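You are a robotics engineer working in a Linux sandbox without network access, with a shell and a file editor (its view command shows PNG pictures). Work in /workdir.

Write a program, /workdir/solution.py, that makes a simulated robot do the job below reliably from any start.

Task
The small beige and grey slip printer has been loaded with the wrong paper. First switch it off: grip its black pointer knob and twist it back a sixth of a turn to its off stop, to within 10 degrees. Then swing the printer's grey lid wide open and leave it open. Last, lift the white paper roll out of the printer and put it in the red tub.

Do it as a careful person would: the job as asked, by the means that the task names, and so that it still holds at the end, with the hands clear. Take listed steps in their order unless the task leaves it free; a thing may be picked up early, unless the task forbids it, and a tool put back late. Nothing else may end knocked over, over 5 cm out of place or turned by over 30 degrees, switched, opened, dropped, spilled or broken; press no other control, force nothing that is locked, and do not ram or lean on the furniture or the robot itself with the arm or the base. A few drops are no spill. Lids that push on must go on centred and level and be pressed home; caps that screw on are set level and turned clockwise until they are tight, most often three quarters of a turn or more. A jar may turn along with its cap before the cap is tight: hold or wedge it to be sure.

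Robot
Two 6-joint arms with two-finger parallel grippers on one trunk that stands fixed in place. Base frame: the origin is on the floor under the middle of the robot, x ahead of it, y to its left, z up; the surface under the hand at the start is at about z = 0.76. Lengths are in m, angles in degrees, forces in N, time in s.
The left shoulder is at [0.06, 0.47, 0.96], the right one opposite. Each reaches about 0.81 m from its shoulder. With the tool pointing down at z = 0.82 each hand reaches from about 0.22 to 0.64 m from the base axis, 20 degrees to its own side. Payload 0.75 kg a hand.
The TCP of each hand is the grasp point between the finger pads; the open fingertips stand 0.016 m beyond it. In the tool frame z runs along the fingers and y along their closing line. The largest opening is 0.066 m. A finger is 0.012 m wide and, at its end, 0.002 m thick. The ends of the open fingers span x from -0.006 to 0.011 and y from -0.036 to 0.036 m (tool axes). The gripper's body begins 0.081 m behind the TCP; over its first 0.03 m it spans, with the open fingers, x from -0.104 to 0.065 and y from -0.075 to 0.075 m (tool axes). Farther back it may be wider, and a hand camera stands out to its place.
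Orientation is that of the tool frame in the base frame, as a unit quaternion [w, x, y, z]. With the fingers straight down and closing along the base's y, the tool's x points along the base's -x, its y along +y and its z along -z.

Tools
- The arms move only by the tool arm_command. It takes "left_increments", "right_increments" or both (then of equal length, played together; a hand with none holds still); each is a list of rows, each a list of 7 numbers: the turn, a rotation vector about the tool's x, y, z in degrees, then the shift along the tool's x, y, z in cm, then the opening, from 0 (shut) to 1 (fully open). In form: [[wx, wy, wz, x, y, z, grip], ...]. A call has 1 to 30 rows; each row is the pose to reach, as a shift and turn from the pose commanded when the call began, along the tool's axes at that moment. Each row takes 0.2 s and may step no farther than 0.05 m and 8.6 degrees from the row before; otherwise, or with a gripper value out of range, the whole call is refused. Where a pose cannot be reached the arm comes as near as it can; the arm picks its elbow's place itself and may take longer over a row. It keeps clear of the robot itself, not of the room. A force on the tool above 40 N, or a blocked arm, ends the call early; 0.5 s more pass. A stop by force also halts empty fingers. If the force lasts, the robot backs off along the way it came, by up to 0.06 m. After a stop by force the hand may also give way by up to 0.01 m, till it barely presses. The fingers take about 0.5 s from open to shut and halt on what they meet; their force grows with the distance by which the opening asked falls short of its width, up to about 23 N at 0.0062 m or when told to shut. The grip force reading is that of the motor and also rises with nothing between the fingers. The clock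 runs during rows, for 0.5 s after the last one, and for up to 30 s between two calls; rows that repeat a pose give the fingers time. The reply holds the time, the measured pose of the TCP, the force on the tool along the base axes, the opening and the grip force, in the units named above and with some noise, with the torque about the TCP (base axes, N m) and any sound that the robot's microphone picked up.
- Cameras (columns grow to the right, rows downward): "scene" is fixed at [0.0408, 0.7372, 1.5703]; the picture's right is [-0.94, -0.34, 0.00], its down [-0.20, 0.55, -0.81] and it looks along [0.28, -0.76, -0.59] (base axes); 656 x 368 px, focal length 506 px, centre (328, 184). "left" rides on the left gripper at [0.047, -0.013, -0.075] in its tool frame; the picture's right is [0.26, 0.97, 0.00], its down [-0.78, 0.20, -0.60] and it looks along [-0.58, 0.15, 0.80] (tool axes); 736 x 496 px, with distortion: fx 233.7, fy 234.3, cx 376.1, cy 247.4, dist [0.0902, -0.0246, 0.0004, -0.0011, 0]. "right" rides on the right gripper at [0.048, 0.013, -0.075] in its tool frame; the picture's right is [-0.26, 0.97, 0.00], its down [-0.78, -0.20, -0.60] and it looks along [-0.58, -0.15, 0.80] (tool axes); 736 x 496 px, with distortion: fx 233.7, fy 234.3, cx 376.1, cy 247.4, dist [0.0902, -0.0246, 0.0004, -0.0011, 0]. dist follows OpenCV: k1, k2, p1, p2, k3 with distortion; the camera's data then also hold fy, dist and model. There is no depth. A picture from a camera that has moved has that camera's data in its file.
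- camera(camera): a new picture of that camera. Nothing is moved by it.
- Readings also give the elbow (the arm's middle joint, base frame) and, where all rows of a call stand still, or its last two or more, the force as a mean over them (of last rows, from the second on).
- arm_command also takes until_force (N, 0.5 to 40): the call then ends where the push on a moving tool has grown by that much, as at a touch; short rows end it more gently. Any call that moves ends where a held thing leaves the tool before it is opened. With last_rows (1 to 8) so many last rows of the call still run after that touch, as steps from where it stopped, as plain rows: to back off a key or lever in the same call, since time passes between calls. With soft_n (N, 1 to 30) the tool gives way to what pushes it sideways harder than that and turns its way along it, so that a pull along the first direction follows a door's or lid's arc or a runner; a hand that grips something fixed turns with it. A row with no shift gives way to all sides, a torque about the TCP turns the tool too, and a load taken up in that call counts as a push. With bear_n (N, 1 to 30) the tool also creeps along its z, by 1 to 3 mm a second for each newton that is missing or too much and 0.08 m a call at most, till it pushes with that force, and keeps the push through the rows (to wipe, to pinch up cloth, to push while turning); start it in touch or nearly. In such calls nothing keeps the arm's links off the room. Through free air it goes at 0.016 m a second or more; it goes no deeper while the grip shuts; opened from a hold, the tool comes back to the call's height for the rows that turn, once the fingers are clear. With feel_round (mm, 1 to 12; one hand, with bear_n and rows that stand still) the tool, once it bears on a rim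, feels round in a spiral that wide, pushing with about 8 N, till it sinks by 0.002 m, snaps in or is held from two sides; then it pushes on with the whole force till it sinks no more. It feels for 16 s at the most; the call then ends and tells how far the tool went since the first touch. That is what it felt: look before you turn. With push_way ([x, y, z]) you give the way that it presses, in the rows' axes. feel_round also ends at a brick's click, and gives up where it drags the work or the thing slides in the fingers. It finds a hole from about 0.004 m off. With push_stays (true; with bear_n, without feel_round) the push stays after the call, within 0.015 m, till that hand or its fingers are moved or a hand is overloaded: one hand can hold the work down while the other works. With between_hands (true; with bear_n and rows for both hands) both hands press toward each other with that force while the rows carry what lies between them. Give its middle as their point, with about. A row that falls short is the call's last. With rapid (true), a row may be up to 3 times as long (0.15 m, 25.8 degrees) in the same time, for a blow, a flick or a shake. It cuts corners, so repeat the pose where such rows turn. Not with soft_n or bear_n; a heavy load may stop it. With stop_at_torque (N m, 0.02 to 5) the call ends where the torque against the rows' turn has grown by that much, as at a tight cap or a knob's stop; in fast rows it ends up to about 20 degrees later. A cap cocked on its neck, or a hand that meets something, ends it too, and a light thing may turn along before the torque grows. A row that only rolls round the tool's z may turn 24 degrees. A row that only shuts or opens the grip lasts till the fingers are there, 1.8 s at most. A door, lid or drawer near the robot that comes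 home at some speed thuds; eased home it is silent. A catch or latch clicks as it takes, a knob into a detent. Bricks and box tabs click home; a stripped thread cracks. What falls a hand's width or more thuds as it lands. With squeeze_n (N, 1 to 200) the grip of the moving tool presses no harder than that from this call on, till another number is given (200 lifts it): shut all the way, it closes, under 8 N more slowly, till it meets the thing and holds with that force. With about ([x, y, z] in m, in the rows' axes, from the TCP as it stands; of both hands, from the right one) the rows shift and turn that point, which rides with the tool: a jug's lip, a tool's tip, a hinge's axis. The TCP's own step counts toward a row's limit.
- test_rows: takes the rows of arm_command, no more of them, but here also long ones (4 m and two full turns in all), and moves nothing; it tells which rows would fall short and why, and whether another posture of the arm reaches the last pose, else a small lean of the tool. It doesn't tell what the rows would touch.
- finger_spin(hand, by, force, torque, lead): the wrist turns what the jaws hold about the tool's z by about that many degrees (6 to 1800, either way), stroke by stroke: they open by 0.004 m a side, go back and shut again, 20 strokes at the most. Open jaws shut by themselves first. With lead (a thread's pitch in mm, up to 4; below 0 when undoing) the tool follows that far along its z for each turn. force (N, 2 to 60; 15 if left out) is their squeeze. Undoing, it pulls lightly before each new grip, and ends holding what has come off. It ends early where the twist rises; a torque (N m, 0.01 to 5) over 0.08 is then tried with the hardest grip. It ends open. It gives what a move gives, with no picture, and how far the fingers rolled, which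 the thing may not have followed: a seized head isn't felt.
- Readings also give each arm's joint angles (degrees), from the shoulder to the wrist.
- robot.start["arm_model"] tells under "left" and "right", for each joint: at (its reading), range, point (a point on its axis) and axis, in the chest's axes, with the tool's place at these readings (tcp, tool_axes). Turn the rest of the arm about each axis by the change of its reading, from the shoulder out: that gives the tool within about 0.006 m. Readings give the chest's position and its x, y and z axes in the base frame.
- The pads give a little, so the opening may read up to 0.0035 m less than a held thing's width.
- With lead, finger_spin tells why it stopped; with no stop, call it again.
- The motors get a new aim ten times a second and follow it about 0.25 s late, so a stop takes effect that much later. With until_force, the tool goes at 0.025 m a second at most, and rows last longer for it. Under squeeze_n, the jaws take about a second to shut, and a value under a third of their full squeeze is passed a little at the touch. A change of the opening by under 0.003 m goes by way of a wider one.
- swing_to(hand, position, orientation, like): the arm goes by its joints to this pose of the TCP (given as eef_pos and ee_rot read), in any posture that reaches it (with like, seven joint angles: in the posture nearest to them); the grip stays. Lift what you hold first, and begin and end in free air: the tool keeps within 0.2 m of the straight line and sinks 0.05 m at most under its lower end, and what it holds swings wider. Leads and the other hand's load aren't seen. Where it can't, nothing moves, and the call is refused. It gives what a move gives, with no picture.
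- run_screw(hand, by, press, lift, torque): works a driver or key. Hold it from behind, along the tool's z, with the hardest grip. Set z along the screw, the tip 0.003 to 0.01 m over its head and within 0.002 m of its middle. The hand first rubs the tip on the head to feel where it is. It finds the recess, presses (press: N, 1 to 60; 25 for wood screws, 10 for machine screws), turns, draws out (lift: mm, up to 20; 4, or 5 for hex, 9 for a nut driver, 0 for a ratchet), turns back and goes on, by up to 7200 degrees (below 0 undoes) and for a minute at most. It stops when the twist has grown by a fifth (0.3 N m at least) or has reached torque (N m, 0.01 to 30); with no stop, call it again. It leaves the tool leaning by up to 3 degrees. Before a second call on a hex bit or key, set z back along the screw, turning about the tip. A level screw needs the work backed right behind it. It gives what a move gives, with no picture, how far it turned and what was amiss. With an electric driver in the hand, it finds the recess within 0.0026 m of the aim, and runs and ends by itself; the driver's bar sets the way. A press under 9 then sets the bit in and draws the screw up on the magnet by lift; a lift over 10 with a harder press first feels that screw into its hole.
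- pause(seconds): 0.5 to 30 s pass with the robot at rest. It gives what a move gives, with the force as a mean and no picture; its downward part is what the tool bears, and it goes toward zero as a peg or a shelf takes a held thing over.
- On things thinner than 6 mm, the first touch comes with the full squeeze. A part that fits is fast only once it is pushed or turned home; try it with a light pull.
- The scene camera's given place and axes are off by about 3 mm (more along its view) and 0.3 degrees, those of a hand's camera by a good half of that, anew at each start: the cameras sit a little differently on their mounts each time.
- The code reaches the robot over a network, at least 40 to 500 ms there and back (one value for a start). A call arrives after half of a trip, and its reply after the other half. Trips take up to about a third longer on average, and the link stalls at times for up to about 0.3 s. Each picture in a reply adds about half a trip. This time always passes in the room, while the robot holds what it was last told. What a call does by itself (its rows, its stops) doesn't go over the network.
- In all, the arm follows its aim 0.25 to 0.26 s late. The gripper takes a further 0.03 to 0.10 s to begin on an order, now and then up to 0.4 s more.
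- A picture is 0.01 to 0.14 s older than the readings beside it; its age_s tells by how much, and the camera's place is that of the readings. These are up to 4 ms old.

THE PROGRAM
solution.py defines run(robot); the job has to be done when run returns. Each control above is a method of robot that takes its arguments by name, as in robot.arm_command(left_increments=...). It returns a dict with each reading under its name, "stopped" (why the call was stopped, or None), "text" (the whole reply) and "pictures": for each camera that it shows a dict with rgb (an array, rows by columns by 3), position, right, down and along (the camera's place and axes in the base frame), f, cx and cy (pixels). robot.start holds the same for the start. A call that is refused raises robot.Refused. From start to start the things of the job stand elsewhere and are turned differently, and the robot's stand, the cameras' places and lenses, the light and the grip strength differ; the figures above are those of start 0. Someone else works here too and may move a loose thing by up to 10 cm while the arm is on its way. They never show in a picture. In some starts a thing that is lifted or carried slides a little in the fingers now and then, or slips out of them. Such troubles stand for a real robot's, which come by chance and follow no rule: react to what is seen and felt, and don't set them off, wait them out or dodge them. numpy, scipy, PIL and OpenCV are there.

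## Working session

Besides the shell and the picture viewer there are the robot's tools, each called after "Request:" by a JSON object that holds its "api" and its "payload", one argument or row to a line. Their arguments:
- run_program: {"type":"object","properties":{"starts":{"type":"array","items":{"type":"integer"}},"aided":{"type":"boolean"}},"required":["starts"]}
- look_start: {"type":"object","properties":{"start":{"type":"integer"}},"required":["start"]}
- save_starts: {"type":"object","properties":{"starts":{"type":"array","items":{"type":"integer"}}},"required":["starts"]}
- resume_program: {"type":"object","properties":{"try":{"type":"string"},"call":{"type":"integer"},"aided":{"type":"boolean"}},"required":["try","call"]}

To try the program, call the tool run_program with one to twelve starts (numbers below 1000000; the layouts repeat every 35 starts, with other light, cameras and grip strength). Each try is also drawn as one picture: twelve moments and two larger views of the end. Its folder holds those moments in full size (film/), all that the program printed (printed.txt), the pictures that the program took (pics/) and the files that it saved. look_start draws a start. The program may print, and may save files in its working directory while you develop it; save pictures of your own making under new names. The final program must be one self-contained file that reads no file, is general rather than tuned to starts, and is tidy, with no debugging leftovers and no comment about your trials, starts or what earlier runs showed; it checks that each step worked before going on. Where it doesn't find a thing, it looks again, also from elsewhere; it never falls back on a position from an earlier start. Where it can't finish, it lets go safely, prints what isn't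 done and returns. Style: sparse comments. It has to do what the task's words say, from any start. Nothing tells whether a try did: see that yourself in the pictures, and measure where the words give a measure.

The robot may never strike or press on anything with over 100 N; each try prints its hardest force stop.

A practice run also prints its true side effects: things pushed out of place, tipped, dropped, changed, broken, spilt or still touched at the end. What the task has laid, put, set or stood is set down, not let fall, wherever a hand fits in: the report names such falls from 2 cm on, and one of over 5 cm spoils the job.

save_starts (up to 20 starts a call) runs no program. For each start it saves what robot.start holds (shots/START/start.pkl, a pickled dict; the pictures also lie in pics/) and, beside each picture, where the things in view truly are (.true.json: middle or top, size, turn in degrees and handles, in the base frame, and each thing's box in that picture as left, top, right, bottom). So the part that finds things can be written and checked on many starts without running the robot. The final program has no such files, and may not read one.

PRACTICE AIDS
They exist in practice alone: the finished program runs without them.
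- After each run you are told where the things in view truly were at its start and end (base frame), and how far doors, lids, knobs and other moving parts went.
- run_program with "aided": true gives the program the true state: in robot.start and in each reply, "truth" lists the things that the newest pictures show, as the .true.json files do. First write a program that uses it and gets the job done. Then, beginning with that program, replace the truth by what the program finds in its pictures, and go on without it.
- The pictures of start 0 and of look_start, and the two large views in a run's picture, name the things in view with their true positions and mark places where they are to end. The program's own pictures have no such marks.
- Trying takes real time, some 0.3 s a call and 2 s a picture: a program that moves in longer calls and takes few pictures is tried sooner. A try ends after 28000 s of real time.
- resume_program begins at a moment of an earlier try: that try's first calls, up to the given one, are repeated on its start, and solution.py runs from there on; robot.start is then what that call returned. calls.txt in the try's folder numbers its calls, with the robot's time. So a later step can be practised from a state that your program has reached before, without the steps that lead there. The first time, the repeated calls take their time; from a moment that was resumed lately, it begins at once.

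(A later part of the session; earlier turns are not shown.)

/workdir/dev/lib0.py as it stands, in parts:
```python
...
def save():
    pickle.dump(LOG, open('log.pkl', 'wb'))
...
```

View /workdir/runs/039_start213/film.png

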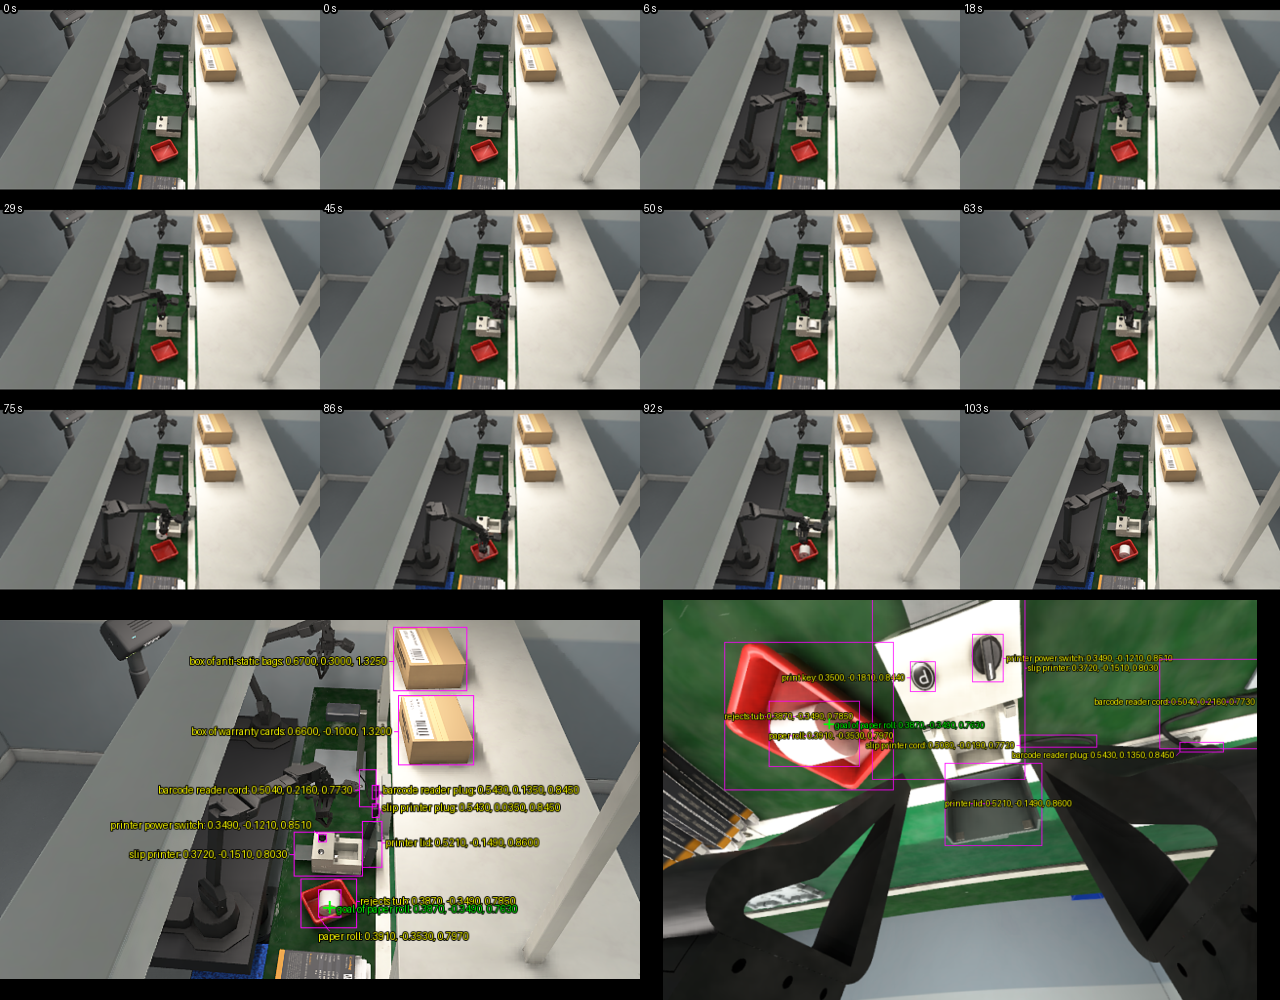

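Request:
{"api": "run_program", "payload": {
  "starts": [214,215,216,217,218,219,220,221,222,223,224,225]
}}

```text
start 214: the program ran to its end; ended at 108 s after 74 calls; force stops 0; side effects: none; picture: runs/040_start214/film.png
truly, at the start (base frame, m): printer power switch middle [0.35, -0.07, 0.851], turned to 60.0 degrees (shut 0.0, open 60.0); printer lid middle [0.446, -0.1, 0.845], turned to -0.0 degrees (shut 0.0, open 100.0); paper roll middle [0.43, -0.1, 0.806], turned -90.0 degrees; rejects tub top [0.29, -0.317, 0.763], turned -72.0 degrees; print key middle [0.35, -0.13, 0.844], slid to -0.0 (shut 0.0, open 0.002); rejects tub middle [0.29, -0.317, 0.785], turned -72.0 degrees; slip printer middle [0.373, -0.1, 0.803], turned -90.0 degrees; slip printer plug middle [0.543, 0.085, 0.845], turned -90.0 degrees; barcode reader plug middle [0.543, 0.185, 0.845], turned -90.0 degrees; battery carton middle [0.377, -0.622, 0.954], turned -90.0 degrees; slip printer cord middle [0.509, 0.03, 0.772]; battery carton middle [0.39, -0.625, 0.934], turned -88.0 degrees; battery carton middle [0.388, -0.629, 0.893], turned -97.0 degrees; battery carton middle [0.385, -0.641, 0.913], turned -90.0 degrees; tuck tongue middle [0.501, -0.621, 0.95], turned to 75.4 degrees (shut -20.0, open 90.0); battery carton middle [0.392, -0.625, 0.872], turned -101.0 degrees
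truly, at the end (base frame, m): printer power switch middle [0.35, -0.07, 0.851], turned to 0.0 degrees (shut 0.0, open 60.0); printer lid middle [0.521, -0.1, 0.86], turned to 100.0 degrees (shut 0.0, open 100.0); paper roll middle [0.293, -0.317, 0.797], turned -90.0 degrees; rejects tub top [0.29, -0.317, 0.763], turned -72.0 degrees; print key middle [0.35, -0.13, 0.844], slid to -0.0 (shut 0.0, open 0.002); slip printer middle [0.372, -0.1, 0.803], turned -90.0 degrees; slip printer plug middle [0.543, 0.085, 0.845], turned -90.0 degrees; slip printer cord middle [0.509, 0.03, 0.772]; rejects tub middle [0.29, -0.317, 0.785], turned -72.0 degrees; barcode reader plug middle [0.543, 0.185, 0.845], turned -90.0 degrees; barcode reader cord middle [0.504, 0.266, 0.773]
truly, parts that move: printer power switch turns from 0 (shut) to 60 (open) degrees: 60 at the start, -0 to 60 on the way, 0 at the end; printer lid turns from 0 (shut) to 100 (open) degrees: -0 at the start, -0 to 100 on the way, 100 at the end; print key slides from 0 (shut) to 2 (open) mm: -0 at the start, -0 to -0 on the way, -0 at the end; tuck tongue turns from -20 (shut) to 90 (open) degrees: 75.4 at the start, 75.4 to 75.4 on the way, 75.4 at the end; dust flap turns from 0 (shut) to 150 (open) degrees: 77 at the start, 77 to 77 on the way, 77 at the end; dust flap turns from 0 (shut) to 150 (open) degrees: 81 at the start, 81 to 81 on the way, 81 at the end
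Done.

start 215: the program ran to its end; ended at 173 s after 102 calls; force stops 0; side effects: none; picture: runs/040_start215/film.png
truly, at the start (base frame, m): printer power switch middle [0.35, -0.02, 0.851], turned to 60.0 degrees (shut 0.0, open 60.0); printer lid middle [0.446, -0.05, 0.845], turned to -0.0 degrees (shut 0.0, open 100.0); paper roll middle [0.43, -0.05, 0.806], turned -90.0 degrees; rejects tub top [0.387, -0.314, 0.763], turned -166.0 degrees; print key middle [0.35, -0.08, 0.844], slid to -0.0 (shut 0.0, open 0.002); rejects tub middle [0.387, -0.314, 0.785], turned -166.0 degrees; slip printer middle [0.373, -0.05, 0.803], turned -90.0 degrees; dust flap middle [0.485, -0.518, 0.955], turned to 89.3 degrees (shut 0.0, open 150.0); dust flap middle [0.496, -0.52, 0.935], turned to 77.0 degrees (shut 0.0, open 150.0); battery carton middle [0.377, -0.572, 0.954], turned -90.0 degrees; slip printer plug middle [0.543, 0.135, 0.845], turned -90.0 degrees; battery carton middle [0.39, -0.575, 0.934], turned -88.0 degrees; carton lid middle [0.486, -0.571, 0.946], turned to 81.9 degrees (shut 0.0, open 175.0); battery carton middle [0.388, -0.579, 0.893], turned -97.0 degrees; battery carton middle [0.385, -0.591, 0.913], turned -90.0 degrees; dust flap middle [0.502, -0.54, 0.894], turned to 83.3 degrees (shut 0.0, open 150.0)
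truly, at the end (base frame, m): printer power switch middle [0.35, -0.02, 0.851], turned to 0.0 degrees (shut 0.0, open 60.0); printer lid middle [0.521, -0.049, 0.86], turned to 100.0 degrees (shut 0.0, open 100.0); paper roll middle [0.381, -0.311, 0.797], turned -89.0 degrees; rejects tub top [0.387, -0.314, 0.763], turned -166.0 degrees; print key middle [0.35, -0.08, 0.844], slid to -0.0 (shut 0.0, open 0.002); slip printer middle [0.372, -0.05, 0.803], turned -90.0 degrees; slip printer plug middle [0.543, 0.135, 0.845], turned -90.0 degrees; slip printer cord middle [0.509, 0.081, 0.772]; rejects tub middle [0.387, -0.314, 0.785], turned -166.0 degrees; barcode reader plug middle [0.543, 0.235, 0.845], turned -90.0 degrees; barcode reader cord middle [0.504, 0.316, 0.773]; box of warranty cards middle [0.66, 0.0, 1.32], turned -84.0 degrees
truly, parts that move: printer power switch turns from 0 (shut) to 60 (open) degrees: 60 at the start, -0 to 60 on the way, 0 at the end; printer lid turns from 0 (shut) to 100 (open) degrees: -0 at the start, -0 to 100 on the way, 100 at the end; print key slides from 0 (shut) to 2 (open) mm: -0 at the start, -0 to -0 on the way, -0 at the end; dust flap turns from 0 (shut) to 150 (open) degrees: 89.3 at the start, 89.3 to 89.3 on the way, 89.3 at the end; dust flap turns from 0 (shut) to 150 (open) degrees: 77 at the start, 77 to 77 on the way, 77 at the end; carton lid turns from 0 (shut) to 175 (open) degrees: 81.9 at the start, 81.9 to 81.9 on the way, 81.9 at the end; dust flap turns from 0 (shut) to 150 (open) degrees: 83.3 at the start, 83.3 to 83.3 on the way, 83.3 at the end; tuck tongue turns from -20 (shut) to 90 (open) degrees: 75.4 at the start, 75.4 to 75.4 on the way, 75.4 at the end
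Trouble: what the fingers held slipped out
Done.

start 216: the program ran to its end; ended at 114 s after 81 calls; force stops 0; side effects: none; picture: runs/040_start216/film.png
truly, at the start (base frame, m): printer power switch middle [0.35, -0.02, 0.851], turned to 60.0 degrees (shut 0.0, open 60.0); printer lid middle [0.446, -0.05, 0.845], turned to -0.0 degrees (shut 0.0, open 100.0); paper roll middle [0.43, -0.05, 0.806], turned -90.0 degrees; rejects tub top [0.285, -0.344, 0.763], turned -87.0 degrees; dust flap middle [0.485, -0.518, 0.955], turned to 89.3 degrees (shut 0.0, open 150.0); dust flap middle [0.496, -0.52, 0.935], turned to 77.0 degrees (shut 0.0, open 150.0); print key middle [0.35, -0.08, 0.844], slid to -0.0 (shut 0.0, open 0.002); battery carton middle [0.377, -0.572, 0.954], turned -90.0 degrees; battery carton middle [0.39, -0.575, 0.934], turned -88.0 degrees; carton lid middle [0.486, -0.572, 0.946], turned to 81.9 degrees (shut 0.0, open 175.0); tuck tongue middle [0.5, -0.571, 0.95], turned to 75.4 degrees (shut -20.0, open 90.0); dust flap middle [0.502, -0.54, 0.894], turned to 83.3 degrees (shut 0.0, open 150.0); carton lid middle [0.499, -0.571, 0.925], turned to 84.3 degrees (shut 0.0, open 175.0); tuck tongue middle [0.514, -0.571, 0.928], turned to 78.8 degrees (shut -20.0, open 90.0); slip printer middle [0.372, -0.05, 0.803], turned -90.0 degrees; battery carton middle [0.385, -0.591, 0.913], turned -90.0 degrees
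truly, at the end (base frame, m): printer power switch middle [0.35, -0.02, 0.851], turned to 0.0 degrees (shut 0.0, open 60.0); printer lid middle [0.521, -0.05, 0.86], turned to 100.0 degrees (shut 0.0, open 100.0); paper roll middle [0.283, -0.351, 0.797], turned -92.0 degrees; rejects tub top [0.285, -0.344, 0.763], turned -87.0 degrees; print key middle [0.35, -0.08, 0.844], slid to -0.0 (shut 0.0, open 0.002); slip printer middle [0.372, -0.05, 0.803], turned -90.0 degrees; slip printer plug middle [0.543, 0.135, 0.845], turned -90.0 degrees; slip printer cord middle [0.509, 0.08, 0.772]; barcode reader plug middle [0.543, 0.235, 0.845], turned -90.0 degrees; rejects tub middle [0.285, -0.344, 0.785], turned -87.0 degrees; barcode reader cord middle [0.504, 0.316, 0.773]; box of warranty cards middle [0.66, 0.0, 1.32], turned -84.0 degrees
truly, parts that move: printer power switch turns from 0 (shut) to 60 (open) degrees: 60 at the start, -0 to 60 on the way, 0 at the end; printer lid turns from 0 (shut) to 100 (open) degrees: -0 at the start, -0 to 100 on the way, 100 at the end; dust flap turns from 0 (shut) to 150 (open) degrees: 89.3 at the start, 89.3 to 89.3 on the way, 89.3 at the end; dust flap turns from 0 (shut) to 150 (open) degrees: 77 at the start, 77 to 77 on the way, 77 at the end; print key slides from 0 (shut) to 2 (open) mm: -0 at the start, -0 to -0 on the way, -0 at the end; carton lid turns from 0 (shut) to 175 (open) degrees: 81.9 at the start, 81.9 to 81.9 on the way, 81.9 at the end; tuck tongue turns from -20 (shut) to 90 (open) degrees: 75.4 at the start, 75.4 to 75.4 on the way, 75.4 at the end; dust flap turns from 0 (shut) to 150 (open) degrees: 83.3 at the start, 83.3 to 83.3 on the way, 83.3 at the end
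Done.

start 217: the program ran to its end; ended at 122 s after 76 calls; force stops 0; side effects: none; picture: runs/040_start217/film.png
truly, at the start (base frame, m): printer power switch middle [0.35, -0.07, 0.851], turned to 60.0 degrees (shut 0.0, open 60.0); printer lid middle [0.446, -0.1, 0.845], turned to -0.0 degrees (shut 0.0, open 100.0); paper roll middle [0.43, -0.1, 0.806], turned -90.0 degrees; rejects tub top [0.368, -0.297, 0.763], turned -88.0 degrees; print key middle [0.35, -0.13, 0.844], slid to -0.0 (shut 0.0, open 0.002); slip printer middle [0.372, -0.1, 0.803], turned -90.0 degrees; slip printer plug middle [0.543, 0.085, 0.845], turned -90.0 degrees; rejects tub middle [0.368, -0.297, 0.785], turned -88.0 degrees; barcode reader plug middle [0.543, 0.185, 0.845], turned -90.0 degrees; slip printer cord middle [0.509, 0.03, 0.772]; barcode reader cord middle [0.504, 0.266, 0.773]; box of warranty cards middle [0.66, -0.05, 1.32], turned -84.0 degrees
truly, at the end (base frame, m): printer power switch middle [0.35, -0.07, 0.851], turned to 0.0 degrees (shut 0.0, open 60.0); printer lid middle [0.521, -0.1, 0.86], turned to 100.0 degrees (shut 0.0, open 100.0); paper roll middle [0.373, -0.293, 0.797], turned -90.0 degrees; rejects tub top [0.368, -0.297, 0.763], turned -88.0 degrees; print key middle [0.35, -0.13, 0.844], slid to -0.0 (shut 0.0, open 0.002); slip printer middle [0.372, -0.1, 0.803], turned -90.0 degrees; rejects tub middle [0.368, -0.297, 0.785], turned -88.0 degrees; slip printer plug middle [0.543, 0.085, 0.845], turned -90.0 degrees; slip printer cord middle [0.509, 0.03, 0.772]; barcode reader plug middle [0.543, 0.185, 0.845], turned -90.0 degrees; box of warranty cards middle [0.66, -0.05, 1.32], turned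 -84.0 degrees; barcode reader cord middle [0.504, 0.266, 0.773]
truly, parts that move: printer power switch turns from 0 (shut) to 60 (open) degrees: 60 at the start, -0 to 60 on the way, 0 at the end; printer lid turns from 0 (shut) to 100 (open) degrees: -0 at the start, -0 to 100 on the way, 100 at the end; print key slides from 0 (shut) to 2 (open) mm: -0 at the start, -0 to -0 on the way, -0 at the end; dust flap turns from 0 (shut) to 150 (open) degrees: 77 at the start, 77 to 77 on the way, 77 at the end; dust flap turns from 0 (shut) to 150 (open) degrees: 81 at the start, 81 to 81 on the way, 81 at the end; dust flap turns from 0 (shut) to 150 (open) degrees: 83.3 at the start, 83.3 to 83.3 on the way, 83.3 at the end; dust flap turns from 0 (shut) to 150 (open) degrees: 89.3 at the start, 89.3 to 89.3 on the way, 89.3 at the end; dust flap turns from 0 (shut) to 150 (open) degrees: 89.7 at the start, 89.7 to 89.7 on the way, 89.7 at the end
Done.

start 218: the program ran to its end; ended at 104 s after 80 calls; force stops 0; side effects: none; picture: runs/040_start218/film.png
truly, at the start (base frame, m): printer power switch middle [0.35, -0.07, 0.851], turned to 60.0 degrees (shut 0.0, open 60.0); printer lid middle [0.446, -0.1, 0.845], turned to -0.0 degrees (shut 0.0, open 100.0); paper roll middle [0.43, -0.1, 0.806], turned -90.0 degrees; rejects tub top [0.415, -0.401, 0.763], turned 36.0 degrees; print key middle [0.35, -0.13, 0.844], slid to -0.0 (shut 0.0, open 0.002); rejects tub middle [0.415, -0.401, 0.785], turned 36.0 degrees; battery carton middle [0.377, -0.622, 0.954], turned -90.0 degrees; battery carton middle [0.39, -0.625, 0.934], turned -88.0 degrees; carton lid middle [0.486, -0.622, 0.946], turned to 81.9 degrees (shut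 0.0, open 175.0); tuck tongue middle [0.5, -0.621, 0.95], turned to 75.4 degrees (shut -20.0, open 90.0); slip printer middle [0.372, -0.1, 0.803], turned -90.0 degrees; battery carton middle [0.385, -0.641, 0.913], turned -90.0 degrees; battery carton middle [0.388, -0.629, 0.893], turned -97.0 degrees; battery carton middle [0.392, -0.626, 0.872], turned -101.0 degrees; battery carton middle [0.387, -0.62, 0.852], turned -105.0 degrees; barcode reader cord middle [0.504, 0.266, 0.773]
truly, at the end (base frame, m): printer power switch middle [0.35, -0.069, 0.851], turned to 0.0 degrees (shut 0.0, open 60.0); printer lid middle [0.521, -0.1, 0.86], turned to 100.0 degrees (shut 0.0, open 100.0); paper roll middle [0.419, -0.404, 0.797], turned -89.0 degrees; rejects tub top [0.415, -0.401, 0.763], turned 36.0 degrees; print key middle [0.35, -0.129, 0.844], slid to -0.0 (shut 0.0, open 0.002); slip printer middle [0.372, -0.099, 0.803], turned -90.0 degrees; slip printer plug middle [0.543, 0.085, 0.845], turned -90.0 degrees; slip printer cord middle [0.509, 0.03, 0.772]; barcode reader plug middle [0.543, 0.185, 0.845], turned -90.0 degrees; rejects tub middle [0.415, -0.401, 0.785], turned 36.0 degrees; barcode reader cord middle [0.504, 0.266, 0.773]; box of warranty cards middle [0.66, -0.05, 1.32], turned -84.0 degrees
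truly, parts that move: printer power switch turns from 0 (shut) to 60 (open) degrees: 60 at the start, -0 to 60 on the way, 0 at the end; printer lid turns from 0 (shut) to 100 (open) degrees: -0 at the start, -0 to 100 on the way, 100 at the end; print key slides from 0 (shut) to 2 (open) mm: -0 at the start, -0 to -0 on the way, -0 at the end; carton lid turns from 0 (shut) to 175 (open) degrees: 81.9 at the start, 81.9 to 81.9 on the way, 81.9 at the end; tuck tongue turns from -20 (shut) to 90 (open) degrees: 75.4 at the start, 75.4 to 75.4 on the way, 75.4 at the end; dust flap turns from 0 (shut) to 150 (open) degrees: 77 at the start, 77 to 83.3 on the way, 83.3 at the end; dust flap turns from 0 (shut) to 150 (open) degrees: 89.3 at the start, 89.3 to 89.3 on the way, 89.3 at the end; dust flap turns from 0 (shut) to 150 (open) degrees: 77 at the start, 77 to 77 on the way, 77 at the end
Done.

start 219: the program ran to its end; ended at 108 s after 77 calls; force stops 0; side effects: none; picture: runs/040_start219/film.png
truly, at the start (base frame, m): printer power switch middle [0.35, -0.07, 0.851], turned to 60.0 degrees (shut 0.0, open 60.0); printer lid middle [0.446, -0.1, 0.845], turned to -0.0 degrees (shut 0.0, open 100.0); paper roll middle [0.43, -0.1, 0.806], turned -90.0 degrees; rejects tub top [0.434, -0.32, 0.763], turned 176.0 degrees; print key middle [0.35, -0.13, 0.844], slid to -0.0 (shut 0.0, open 0.002); rejects tub middle [0.434, -0.32, 0.785], turned 176.0 degrees; slip printer middle [0.372, -0.1, 0.803], turned -90.0 degrees; slip printer plug middle [0.543, 0.085, 0.845], turned -90.0 degrees; battery carton middle [0.377, -0.622, 0.954], turned -90.0 degrees; battery carton middle [0.39, -0.625, 0.934], turned -88.0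 degrees; carton lid middle [0.486, -0.622, 0.946], turned to 81.9 degrees (shut 0.0, open 175.0); tuck tongue middle [0.5, -0.621, 0.95], turned to 75.4 degrees (shut -20.0, open 90.0); barcode reader plug middle [0.543, 0.185, 0.845], turned -90.0 degrees; slip printer cord middle [0.509, 0.03, 0.772]; tuck tongue middle [0.514, -0.621, 0.928], turned to 78.8 degrees (shut -20.0, open 90.0); battery carton middle [0.388, -0.629, 0.893], turned -97.0 degrees
truly, at the end (base frame, m): printer power switch middle [0.35, -0.07, 0.851], turned to 0.0 degrees (shut 0.0, open 60.0); printer lid middle [0.521, -0.1, 0.86], turned to 100.0 degrees (shut 0.0, open 100.0); paper roll middle [0.438, -0.321, 0.797], turned -90.0 degrees; rejects tub top [0.434, -0.32, 0.763], turned 176.0 degrees; print key middle [0.35, -0.13, 0.844], slid to -0.0 (shut 0.0, open 0.002); slip printer middle [0.372, -0.1, 0.803], turned -90.0 degrees; slip printer plug middle [0.543, 0.085, 0.845], turned -90.0 degrees; slip printer cord middle [0.509, 0.03, 0.772]; rejects tub middle [0.434, -0.32, 0.785], turned 176.0 degrees; barcode reader plug middle [0.543, 0.185, 0.845], turned -90.0 degrees; barcode reader cord middle [0.504, 0.266, 0.773]; box of warranty cards middle [0.66, -0.05, 1.32], turned -84.0 degrees
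truly, parts that move: printer power switch turns from 0 (shut) to 60 (open) degrees: 60 at the start, -0 to 60 on the way, 0 at the end; printer lid turns from 0 (shut) to 100 (open) degrees: -0 at the start, -0 to 100 on the way, 100 at the end; print key slides from 0 (shut) to 2 (open) mm: -0 at the start, -0 to -0 on the way, -0 at the end; carton lid turns from 0 (shut) to 175 (open) degrees: 81.9 at the start, 81.9 to 81.9 on the way, 81.9 at the end; tuck tongue turns from -20 (shut) to 90 (open) degrees: 75.4 at the start, 75.4 to 75.4 on the way, 75.4 at the end; tuck tongue turns from -20 (shut) to 90 (open) degrees: 78.8 at the start, 78.8 to 78.8 on the way, 78.8 at the end; dust flap turns from 0 (shut) to 150 (open) degrees: 77 at the start, 77 to 77 on the way, 77 at the end; dust flap turns from 0 (shut) to 150 (open) degrees: 81 at the start, 81 to 81 on the way, 81 at the end
Done.

start 220: the program ran to its end; ended at 101 s after 74 calls; force stops 0; side effects: none; picture: runs/040_start220/film.png
truly, at the start (base frame, m): printer power switch middle [0.35, -0.07, 0.851], turned to 60.0 degrees (shut 0.0, open 60.0); printer lid middle [0.446, -0.1, 0.845], turned to -0.0 degrees (shut 0.0, open 100.0); paper roll middle [0.43, -0.1, 0.806], turned -90.0 degrees; rejects tub top [0.3, -0.335, 0.763], turned -80.0 degrees; print key middle [0.35, -0.13, 0.844], slid to -0.0 (shut 0.0, open 0.002); slip printer middle [0.372, -0.1, 0.803], turned -90.0 degrees; slip printer plug middle [0.543, 0.085, 0.845], turned -90.0 degrees; barcode reader plug middle [0.543, 0.185, 0.845], turned -90.0 degrees; slip printer cord middle [0.509, 0.03, 0.772]; rejects tub middle [0.3, -0.335, 0.785], turned -80.0 degrees; battery carton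 middle [0.377, -0.622, 0.954], turned -90.0 degrees; battery carton middle [0.39, -0.625, 0.934], turned -88.0 degrees; barcode reader cord middle [0.504, 0.266, 0.773]; battery carton middle [0.385, -0.641, 0.913], turned -90.0 degrees; battery carton middle [0.388, -0.629, 0.893], turned -97.0 degrees; box of warranty cards middle [0.66, -0.05, 1.32], turned -84.0 degrees
truly, at the end (base frame, m): printer power switch middle [0.35, -0.07, 0.851], turned to 0.0 degrees (shut 0.0, open 60.0); printer lid middle [0.521, -0.1, 0.86], turned to 100.0 degrees (shut 0.0, open 100.0); paper roll middle [0.301, -0.334, 0.797], turned -90.0 degrees; rejects tub top [0.3, -0.335, 0.763], turned -80.0 degrees; print key middle [0.35, -0.13, 0.844], slid to -0.0 (shut 0.0, open 0.002); slip printer middle [0.372, -0.1, 0.803], turned -90.0 degrees; slip printer plug middle [0.543, 0.085, 0.845], turned -90.0 degrees; slip printer cord middle [0.509, 0.03, 0.772]; rejects tub middle [0.3, -0.335, 0.785], turned -80.0 degrees; barcode reader plug middle [0.543, 0.185, 0.845], turned -90.0 degrees; box of warranty cards middle [0.66, -0.05, 1.32], turned -84.0 degrees; barcode reader cord middle [0.504, 0.266, 0.773]
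truly, parts that move: printer power switch turns from 0 (shut) to 60 (open) degrees: 60 at the start, -0 to 60 on the way, 0 at the end; printer lid turns from 0 (shut) to 100 (open) degrees: -0 at the start, -0 to 100 on the way, 100 at the end; print key slides from 0 (shut) to 2 (open) mm: -0 at the start, -0 to -0 on the way, -0 at the end; dust flap turns from 0 (shut) to 150 (open) degrees: 77 at the start, 77 to 77 on the way, 77 at the end; dust flap turns from 0 (shut) to 150 (open) degrees: 81 at the start, 81 to 81 on the way, 81 at the end; dust flap turns from 0 (shut) to 150 (open) degrees: 89.7 at the start, 89.7 to 89.7 on the way, 89.7 at the end; dust flap turns from 0 (shut) to 150 (open) degrees: 81.4 at the start, 81.4 to 81.4 on the way, 81.4 at the end; dust flap turns from 0 (shut) to 150 (open) degrees: 83.5 at the start, 83.5 to 83.5 on the way, 83.5 at the end
Done.

start 221: the program ran to its end; ended at 131 s after 77 calls; force stops 0; side effects: none; picture: runs/040_start221/film.png
truly, at the start (base frame, m): printer power switch middle [0.35, -0.07, 0.851], turned to 60.0 degrees (shut 0.0, open 60.0); printer lid middle [0.446, -0.1, 0.845], turned to -0.0 degrees (shut 0.0, open 100.0); paper roll middle [0.43, -0.1, 0.806], turned -90.0 degrees; rejects tub top [0.302, -0.3, 0.763], turned -97.0 degrees; print key middle [0.35, -0.13, 0.844], slid to -0.0 (shut 0.0, open 0.002); rejects tub middle [0.302, -0.3, 0.785], turned -97.0 degrees; slip printer middle [0.373, -0.1, 0.803], turned -90.0 degrees; slip printer plug middle [0.543, 0.085, 0.845], turned -90.0 degrees; barcode reader plug middle [0.543, 0.185, 0.845], turned -90.0 degrees; slip printer cord middle [0.509, 0.03, 0.772]; dust flap middle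 [0.485, -0.568, 0.955], turned to 89.3 degrees (shut 0.0, open 150.0); dust flap middle [0.496, -0.57, 0.935], turned to 77.0 degrees (shut 0.0, open 150.0); battery carton middle [0.377, -0.622, 0.954], turned -90.0 degrees; battery carton middle [0.39, -0.625, 0.934], turned -88.0 degrees; dust flap middle [0.502, -0.59, 0.894], turned to 83.3 degrees (shut 0.0, open 150.0); carton lid middle [0.486, -0.621, 0.946], turned to 81.9 degrees (shut 0.0, open 175.0)
truly, at the end (base frame, m): printer power switch middle [0.35, -0.07, 0.851], turned to 0.0 degrees (shut 0.0, open 60.0); printer lid middle [0.521, -0.1, 0.86], turned to 100.0 degrees (shut 0.0, open 100.0); paper roll middle [0.305, -0.305, 0.797], turned -92.0 degrees; rejects tub top [0.302, -0.3, 0.763], turned -97.0 degrees; print key middle [0.35, -0.13, 0.844], slid to -0.0 (shut 0.0, open 0.002); slip printer middle [0.372, -0.1, 0.803], turned -90.0 degrees; slip printer plug middle [0.543, 0.085, 0.845], turned -90.0 degrees; slip printer cord middle [0.509, 0.03, 0.772]; rejects tub middle [0.302, -0.3, 0.785], turned -97.0 degrees; barcode reader plug middle [0.543, 0.185, 0.845], turned -90.0 degrees; barcode reader cord middle [0.504, 0.266, 0.773]; box of warranty cards middle [0.66, -0.05, 1.32], turned -84.0 degrees
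truly, parts that move: printer power switch turns from 0 (shut) to 60 (open) degrees: 60 at the start, -0 to 60 on the way, 0 at the end; printer lid turns from 0 (shut) to 100 (open) degrees: -0 at the start, -0 to 100 on the way, 100 at the end; print key slides from 0 (shut) to 2 (open) mm: -0 at the start, -0 to -0 on the way, -0 at the end; dust flap turns from 0 (shut) to 150 (open) degrees: 89.3 at the start, 89.3 to 89.3 on the way, 89.3 at the end; dust flap turns from 0 (shut) to 150 (open) degrees: 77 at the start, 77 to 77 on the way, 77 at the end; dust flap turns from 0 (shut) to 150 (open) degrees: 83.3 at the start, 83.3 to 83.3 on the way, 83.3 at the end; carton lid turns from 0 (shut) to 175 (open) degrees: 81.9 at the start, 81.9 to 81.9 on the way, 81.9 at the end; tuck tongue turns from -20 (shut) to 90 (open) degrees: 75.4 at the start, 75.4 to 75.4 on the way, 75.4 at the end
Done.

start 222: the program ran to its end; ended at 109 s after 76 calls; force stops 0; side effects: none; picture: runs/040_start222/film.png
truly, at the start (base frame, m): printer power switch middle [0.4, -0.02, 0.851], turned to 60.0 degrees (shut 0.0, open 60.0); printer lid middle [0.496, -0.05, 0.845], turned to -0.0 degrees (shut 0.0, open 100.0); rejects tub top [0.397, -0.207, 0.763], turned 103.0 degrees; print key middle [0.4, -0.08, 0.844], slid to -0.0 (shut 0.0, open 0.002); rejects tub middle [0.397, -0.207, 0.785], turned 103.0 degrees; slip printer middle [0.422, -0.05, 0.803], turned -90.0 degrees; slip printer plug middle [0.593, 0.135, 0.845], turned -90.0 degrees; barcode reader plug middle [0.593, 0.235, 0.845], turned -90.0 degrees; slip printer cord middle [0.559, 0.08, 0.772]; dust flap middle [0.535, -0.518, 0.955], turned to 89.3 degrees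 (shut 0.0, open 150.0); battery carton middle [0.427, -0.572, 0.954], turned -90.0 degrees; battery carton middle [0.44, -0.575, 0.934], turned -88.0 degrees
truly, at the end (base frame, m): printer power switch middle [0.4, -0.02, 0.851], turned to 0.0 degrees (shut 0.0, open 60.0); printer lid middle [0.571, -0.05, 0.86], turned to 100.0 degrees (shut 0.0, open 100.0); paper roll middle [0.4, -0.206, 0.797], turned -91.0 degrees; rejects tub top [0.397, -0.207, 0.763], turned 103.0 degrees; print key middle [0.4, -0.08, 0.844], slid to -0.0 (shut 0.0, open 0.002); slip printer middle [0.422, -0.05, 0.803], turned -90.0 degrees; rejects tub middle [0.397, -0.207, 0.785], turned 103.0 degrees; slip printer plug middle [0.593, 0.135, 0.845], turned -90.0 degrees; slip printer cord middle [0.559, 0.08, 0.772]; barcode reader plug middle [0.593, 0.235, 0.845], turned -90.0 degrees; barcode reader cord middle [0.554, 0.316, 0.773]; box of warranty cards middle [0.71, 0.0, 1.32], turned -84.0 degrees
truly, parts that move: printer power switch turns from 0 (shut) to 60 (open) degrees: 60 at the start, -0 to 60 on the way, 0 at the end; printer lid turns from 0 (shut) to 100 (open) degrees: -0 at the start, -0 to 100 on the way, 100 at the end; print key slides from 0 (shut) to 2 (open) mm: -0 at the start, -0 to -0 on the way, -0 at the end; dust flap turns from 0 (shut) to 150 (open) degrees: 89.3 at the start, 83.3 to 89.3 on the way, 83.3 at the end; dust flap turns from 0 (shut) to 150 (open) degrees: 77 at the start, 77 to 77 on the way, 77 at the end; dust flap turns from 0 (shut) to 150 (open) degrees: 81 at the start, 81 to 81 on the way, 81 at the end; dust flap turns from 0 (shut) to 150 (open) degrees: 83.3 at the start, 83.3 to 83.3 on the way, 83.3 at the end
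Done.

start 223: the program ran to its end; ended at 104 s after 74 calls; force stops 0; side effects: none; picture: runs/040_start223/film.png
truly, at the start (base frame, m): printer power switch middle [0.35, -0.12, 0.851], turned to 60.0 degrees (shut 0.0, open 60.0); printer lid middle [0.446, -0.15, 0.845], turned to -0.0 degrees (shut 0.0, open 100.0); paper roll middle [0.43, -0.15, 0.806], turned -90.0 degrees; rejects tub top [0.322, -0.321, 0.763], turned 151.0 degrees; print key middle [0.35, -0.18, 0.844], slid to -0.0 (shut 0.0, open 0.002); rejects tub middle [0.322, -0.321, 0.785], turned 151.0 degrees; slip printer middle [0.372, -0.15, 0.803], turned -90.0 degrees; battery carton middle [0.377, -0.672, 0.954], turned -90.0 degrees; dust flap middle [0.496, -0.62, 0.935], turned to 77.0 degrees (shut 0.0, open 150.0); battery carton middle [0.39, -0.675, 0.934], turned -88.0 degrees
truly, at the end (base frame, m): printer power switch middle [0.349, -0.122, 0.851], turned to 0.0 degrees (shut 0.0, open 60.0); printer lid middle [0.521, -0.149, 0.86], turned to 100.0 degrees (shut 0.0, open 100.0); paper roll middle [0.32, -0.321, 0.797], turned -89.0 degrees; rejects tub top [0.322, -0.321, 0.763], turned 151.0 degrees; print key middle [0.35, -0.182, 0.844], slid to -0.0 (shut 0.0, open 0.002); slip printer middle [0.372, -0.151, 0.803], turned -89.0 degrees; rejects tub middle [0.322, -0.321, 0.785], turned 151.0 degrees; slip printer plug middle [0.543, 0.035, 0.845], turned -90.0 degrees; slip printer cord middle [0.508, -0.019, 0.772]; barcode reader plug middle [0.543, 0.135, 0.845], turned -90.0 degrees; box of warranty cards middle [0.66, -0.1, 1.32], turned -84.0 degrees; barcode reader cord middle [0.504, 0.216, 0.773]
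truly, parts that move: printer power switch turns from 0 (shut) to 60 (open) degrees: 60 at the start, -0 to 60 on the way, 0 at the end; printer lid turns from 0 (shut) to 100 (open) degrees: -0 at the start, -0 to 100 on the way, 100 at the end; print key slides from 0 (shut) to 2 (open) mm: -0 at the start, -0 to -0 on the way, -0 at the end; dust flap turns from 0 (shut) to 150 (open) degrees: 77 at the start, 77 to 77 on the way, 77 at the end; dust flap turns from 0 (shut) to 150 (open) degrees: 77 at the start, 77 to 77 on the way, 77 at the end; dust flap turns from 0 (shut) to 150 (open) degrees: 81 at the start, 81 to 81 on the way, 81 at the end; dust flap turns from 0 (shut) to 150 (open) degrees: 83.3 at the start, 83.3 to 83.3 on the way, 83.3 at the end
Done.

start 224: the program ran to its end; ended at 116 s after 81 calls; force stops 0; side effects: none; picture: runs/040_start224/film.png
truly, at the start (base frame, m): printer power switch middle [0.4, -0.02, 0.851], turned to 60.0 degrees (shut 0.0, open 60.0); printer lid middle [0.496, -0.05, 0.845], turned to -0.0 degrees (shut 0.0, open 100.0); paper roll middle [0.48, -0.05, 0.806], turned -90.0 degrees; rejects tub top [0.347, -0.383, 0.763], turned -2.0 degrees; print key middle [0.4, -0.08, 0.844], slid to -0.0 (shut 0.0, open 0.002); slip printer middle [0.423, -0.05, 0.803], turned -90.0 degrees; rejects tub middle [0.347, -0.383, 0.785], turned -2.0 degrees; slip printer plug middle [0.593, 0.135, 0.845], turned -90.0 degrees; slip printer cord middle [0.559, 0.08, 0.772]; barcode reader plug middle [0.593, 0.235, 0.845], turned -90.0 degrees; battery carton middle [0.427, -0.572, 0.954], turned -90.0 degrees; dust flap middle [0.535, -0.518, 0.955], turned to 89.3 degrees (shut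 0.0, open 150.0); battery carton middle [0.44, -0.575, 0.934], turned -88.0 degrees; dust flap middle [0.546, -0.52, 0.935], turned to 77.0 degrees (shut 0.0, open 150.0)
truly, at the end (base frame, m): printer power switch middle [0.4, -0.02, 0.851], turned to 0.0 degrees (shut 0.0, open 60.0); printer lid middle [0.571, -0.05, 0.86], turned to 100.0 degrees (shut 0.0, open 100.0); paper roll middle [0.35, -0.384, 0.797], turned -91.0 degrees; rejects tub top [0.347, -0.383, 0.763], turned -2.0 degrees; print key middle [0.4, -0.08, 0.844], slid to -0.0 (shut 0.0, open 0.002); slip printer middle [0.422, -0.05, 0.803], turned -90.0 degrees; slip printer plug middle [0.593, 0.135, 0.845], turned -90.0 degrees; slip printer cord middle [0.559, 0.08, 0.772]; barcode reader plug middle [0.593, 0.235, 0.845], turned -90.0 degrees; rejects tub middle [0.347, -0.383, 0.785], turned -2.0 degrees; box of warranty cards middle [0.71, 0.0, 1.32], turned -84.0 degrees
truly, parts that move: printer power switch turns from 0 (shut) to 60 (open) degrees: 60 at the start, -0 to 60 on the way, 0 at the end; printer lid turns from 0 (shut) to 100 (open) degrees: -0 at the start, -0 to 100 on the way, 100 at the end; print key slides from 0 (shut) to 2 (open) mm: -0 at the start, -0 to -0 on the way, -0 at the end; dust flap turns from 0 (shut) to 150 (open) degrees: 89.3 at the start, 89.3 to 89.3 on the way, 89.3 at the end; dust flap turns from 0 (shut) to 150 (open) degrees: 77 at the start, 77 to 77 on the way, 77 at the end; carton lid turns from 0 (shut) to 175 (open) degrees: 81.9 at the start, 81.9 to 81.9 on the way, 81.9 at the end; dust flap turns from 0 (shut) to 150 (open) degrees: 89.3 at the start, 77 to 89.3 on the way, 77 at the end
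Done.

start 225: the program ran to its end; ended at 108 s after 78 calls; force stops 0; side effects: none; picture: runs/040_start225/film.png
truly, at the start (base frame, m): printer power switch middle [0.35, -0.02, 0.851], turned to 60.0 degrees (shut 0.0, open 60.0); printer lid middle [0.446, -0.05, 0.845], turned to -0.0 degrees (shut 0.0, open 100.0); paper roll middle [0.43, -0.05, 0.806], turned -90.0 degrees; rejects tub top [0.359, -0.382, 0.763], turned -103.0 degrees; print key middle [0.35, -0.08, 0.844], slid to -0.0 (shut 0.0, open 0.002); rejects tub middle [0.359, -0.382, 0.785], turned -103.0 degrees; dust flap middle [0.485, -0.518, 0.955], turned to 89.3 degrees (shut 0.0, open 150.0); dust flap middle [0.496, -0.52, 0.935], turned to 77.0 degrees (shut 0.0, open 150.0); battery carton middle [0.377, -0.572, 0.954], turned -90.0 degrees; slip printer middle [0.373, -0.05, 0.803], turned -90.0 degrees; battery carton middle [0.39, -0.575, 0.934], turned -88.0 degrees; slip printer plug middle [0.543, 0.135, 0.845], turned -90.0 degrees; carton lid middle [0.486, -0.571, 0.946], turned to 81.9 degrees (shut 0.0, open 175.0); dust flap middle [0.502, -0.54, 0.894], turned to 83.3 degrees (shut 0.0, open 150.0); battery carton middle [0.388, -0.579, 0.893], turned -97.0 degrees; tuck tongue middle [0.501, -0.571, 0.95], turned to 75.4 degrees (shut -20.0, open 90.0)
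truly, at the end (base frame, m): printer power switch middle [0.349, -0.02, 0.851], turned to 0.0 degrees (shut 0.0, open 60.0); printer lid middle [0.521, -0.049, 0.86], turned to 100.0 degrees (shut 0.0, open 100.0); paper roll middle [0.361, -0.384, 0.797], turned -88.0 degrees; rejects tub top [0.359, -0.382, 0.763], turned -103.0 degrees; print key middle [0.35, -0.08, 0.844], slid to -0.0 (shut 0.0, open 0.002); slip printer middle [0.372, -0.05, 0.803], turned -89.0 degrees; slip printer plug middle [0.543, 0.135, 0.845], turned -90.0 degrees; slip printer cord middle [0.508, 0.081, 0.772]; barcode reader plug middle [0.543, 0.235, 0.845], turned -90.0 degrees; rejects tub middle [0.359, -0.382, 0.785], turned -103.0 degrees; box of warranty cards middle [0.66, 0.0, 1.32], turned -84.0 degrees; barcode reader cord middle [0.504, 0.316, 0.773]
truly, parts that move: printer power switch turns from 0 (shut) to 60 (open) degrees: 60 at the start, -0 to 60 on the way, 0 at the end; printer lid turns from 0 (shut) to 100 (open) degrees: -0 at the start, -0 to 100 on the way, 100 at the end; print key slides from 0 (shut) to 2 (open) mm: -0 at the start, -0 to -0 on the way, -0 at the end; dust flap turns from 0 (shut) to 150 (open) degrees: 89.3 at the start, 89.3 to 89.3 on the way, 89.3 at the end; dust flap turns from 0 (shut) to 150 (open) degrees: 77 at the start, 77 to 77 on the way, 77 at the end; carton lid turns from 0 (shut) to 175 (open) degrees: 81.9 at the start, 81.9 to 81.9 on the way, 81.9 at the end; dust flap turns from 0 (shut) to 150 (open) degrees: 83.3 at the start, 83.3 to 83.3 on the way, 83.3 at the end; tuck tongue turns from -20 (shut) to 90 (open) degrees: 75.4 at the start, 75.4 to 75.4 on the way, 75.4 at the end
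Done.
```

```bash
cd /workdir && ls runs/040_start218/film | head -20; python - <<'E'
from PIL import Image
import glob,numpy as np
rows=[]
for s in (218,222,224):
    f=sorted(glob.glob(f'runs/040_start{s}/film/*'))
    ims=[Image.open(x).convert('RGB') for x in f]
    ims=[i for i in ims if i.size==ims[0].size][:12]
    a,b=np.array(ims[0]).astype(int),np.array(ims[-1]).astype(int)
    rows.append(np.hstack([a,b,np.clip(4*abs(a-b),0,255)]))
w=min(r.shape[1] for r in rows)
Image.fromarray(np.vstack([np.array(Image.fromarray(r.astype('uint8')).resize((w,int(r.shape[0]*w/r.shape[1])))) for r in rows])).save('/tmp/flaps.png')
E
head -c 900 runs/040_start218/calls.txt
```

```text
00_0s.png
01_0s.png
02_11s.png
03_17s.png
04_28s.png
05_42s.png
06_54s.png
07_65s.png
08_77s.png
09_83s.png
10_94s.png
11_104s.png
1 0.1 s camera
2 0.3 s camera
3 3.6 s arm_command
4 3.7 s camera
5 5.4 s arm_command
6 5.4 s camera
7 8.7 s arm_command
8 8.7 s camera
9 10.0 s arm_command
10 11.4 s arm_command
11 12.3 s arm_command
12 13.3 s arm_command
13 15.6 s arm_command
14 16.6 s arm_command
15 20.4 s arm_command
16 21.3 s arm_command
17 22.7 s arm_command
18 23.8 s arm_command
19 25.0 s arm_command
20 25.0 s camera
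21 26.4 s arm_command
22 26.4 s camera
23 27.6 s arm_command
24 27.7 s camera
25 29.3 s arm_command
26 30.3 s arm_command
27 31.2 s arm_command
28 32.2 s arm_command
29 34.9 s arm_command
30 35.9 s arm_command
31 42.1 s arm_command
32 43.2 s arm_command
33 44.6 s arm_command
34 46.3 s arm_command
35 47.7 s arm_command
36 47.7 s camera
37 51.0 s arm_command
38 51.0 s camera
39 54.4 s arm_command
40 54.4 s camera
41 56.6 s arm_command
42 57.6 s arm_command
43 57.6 s camera
44 58.8 s arm_command
45 59.7 s
```

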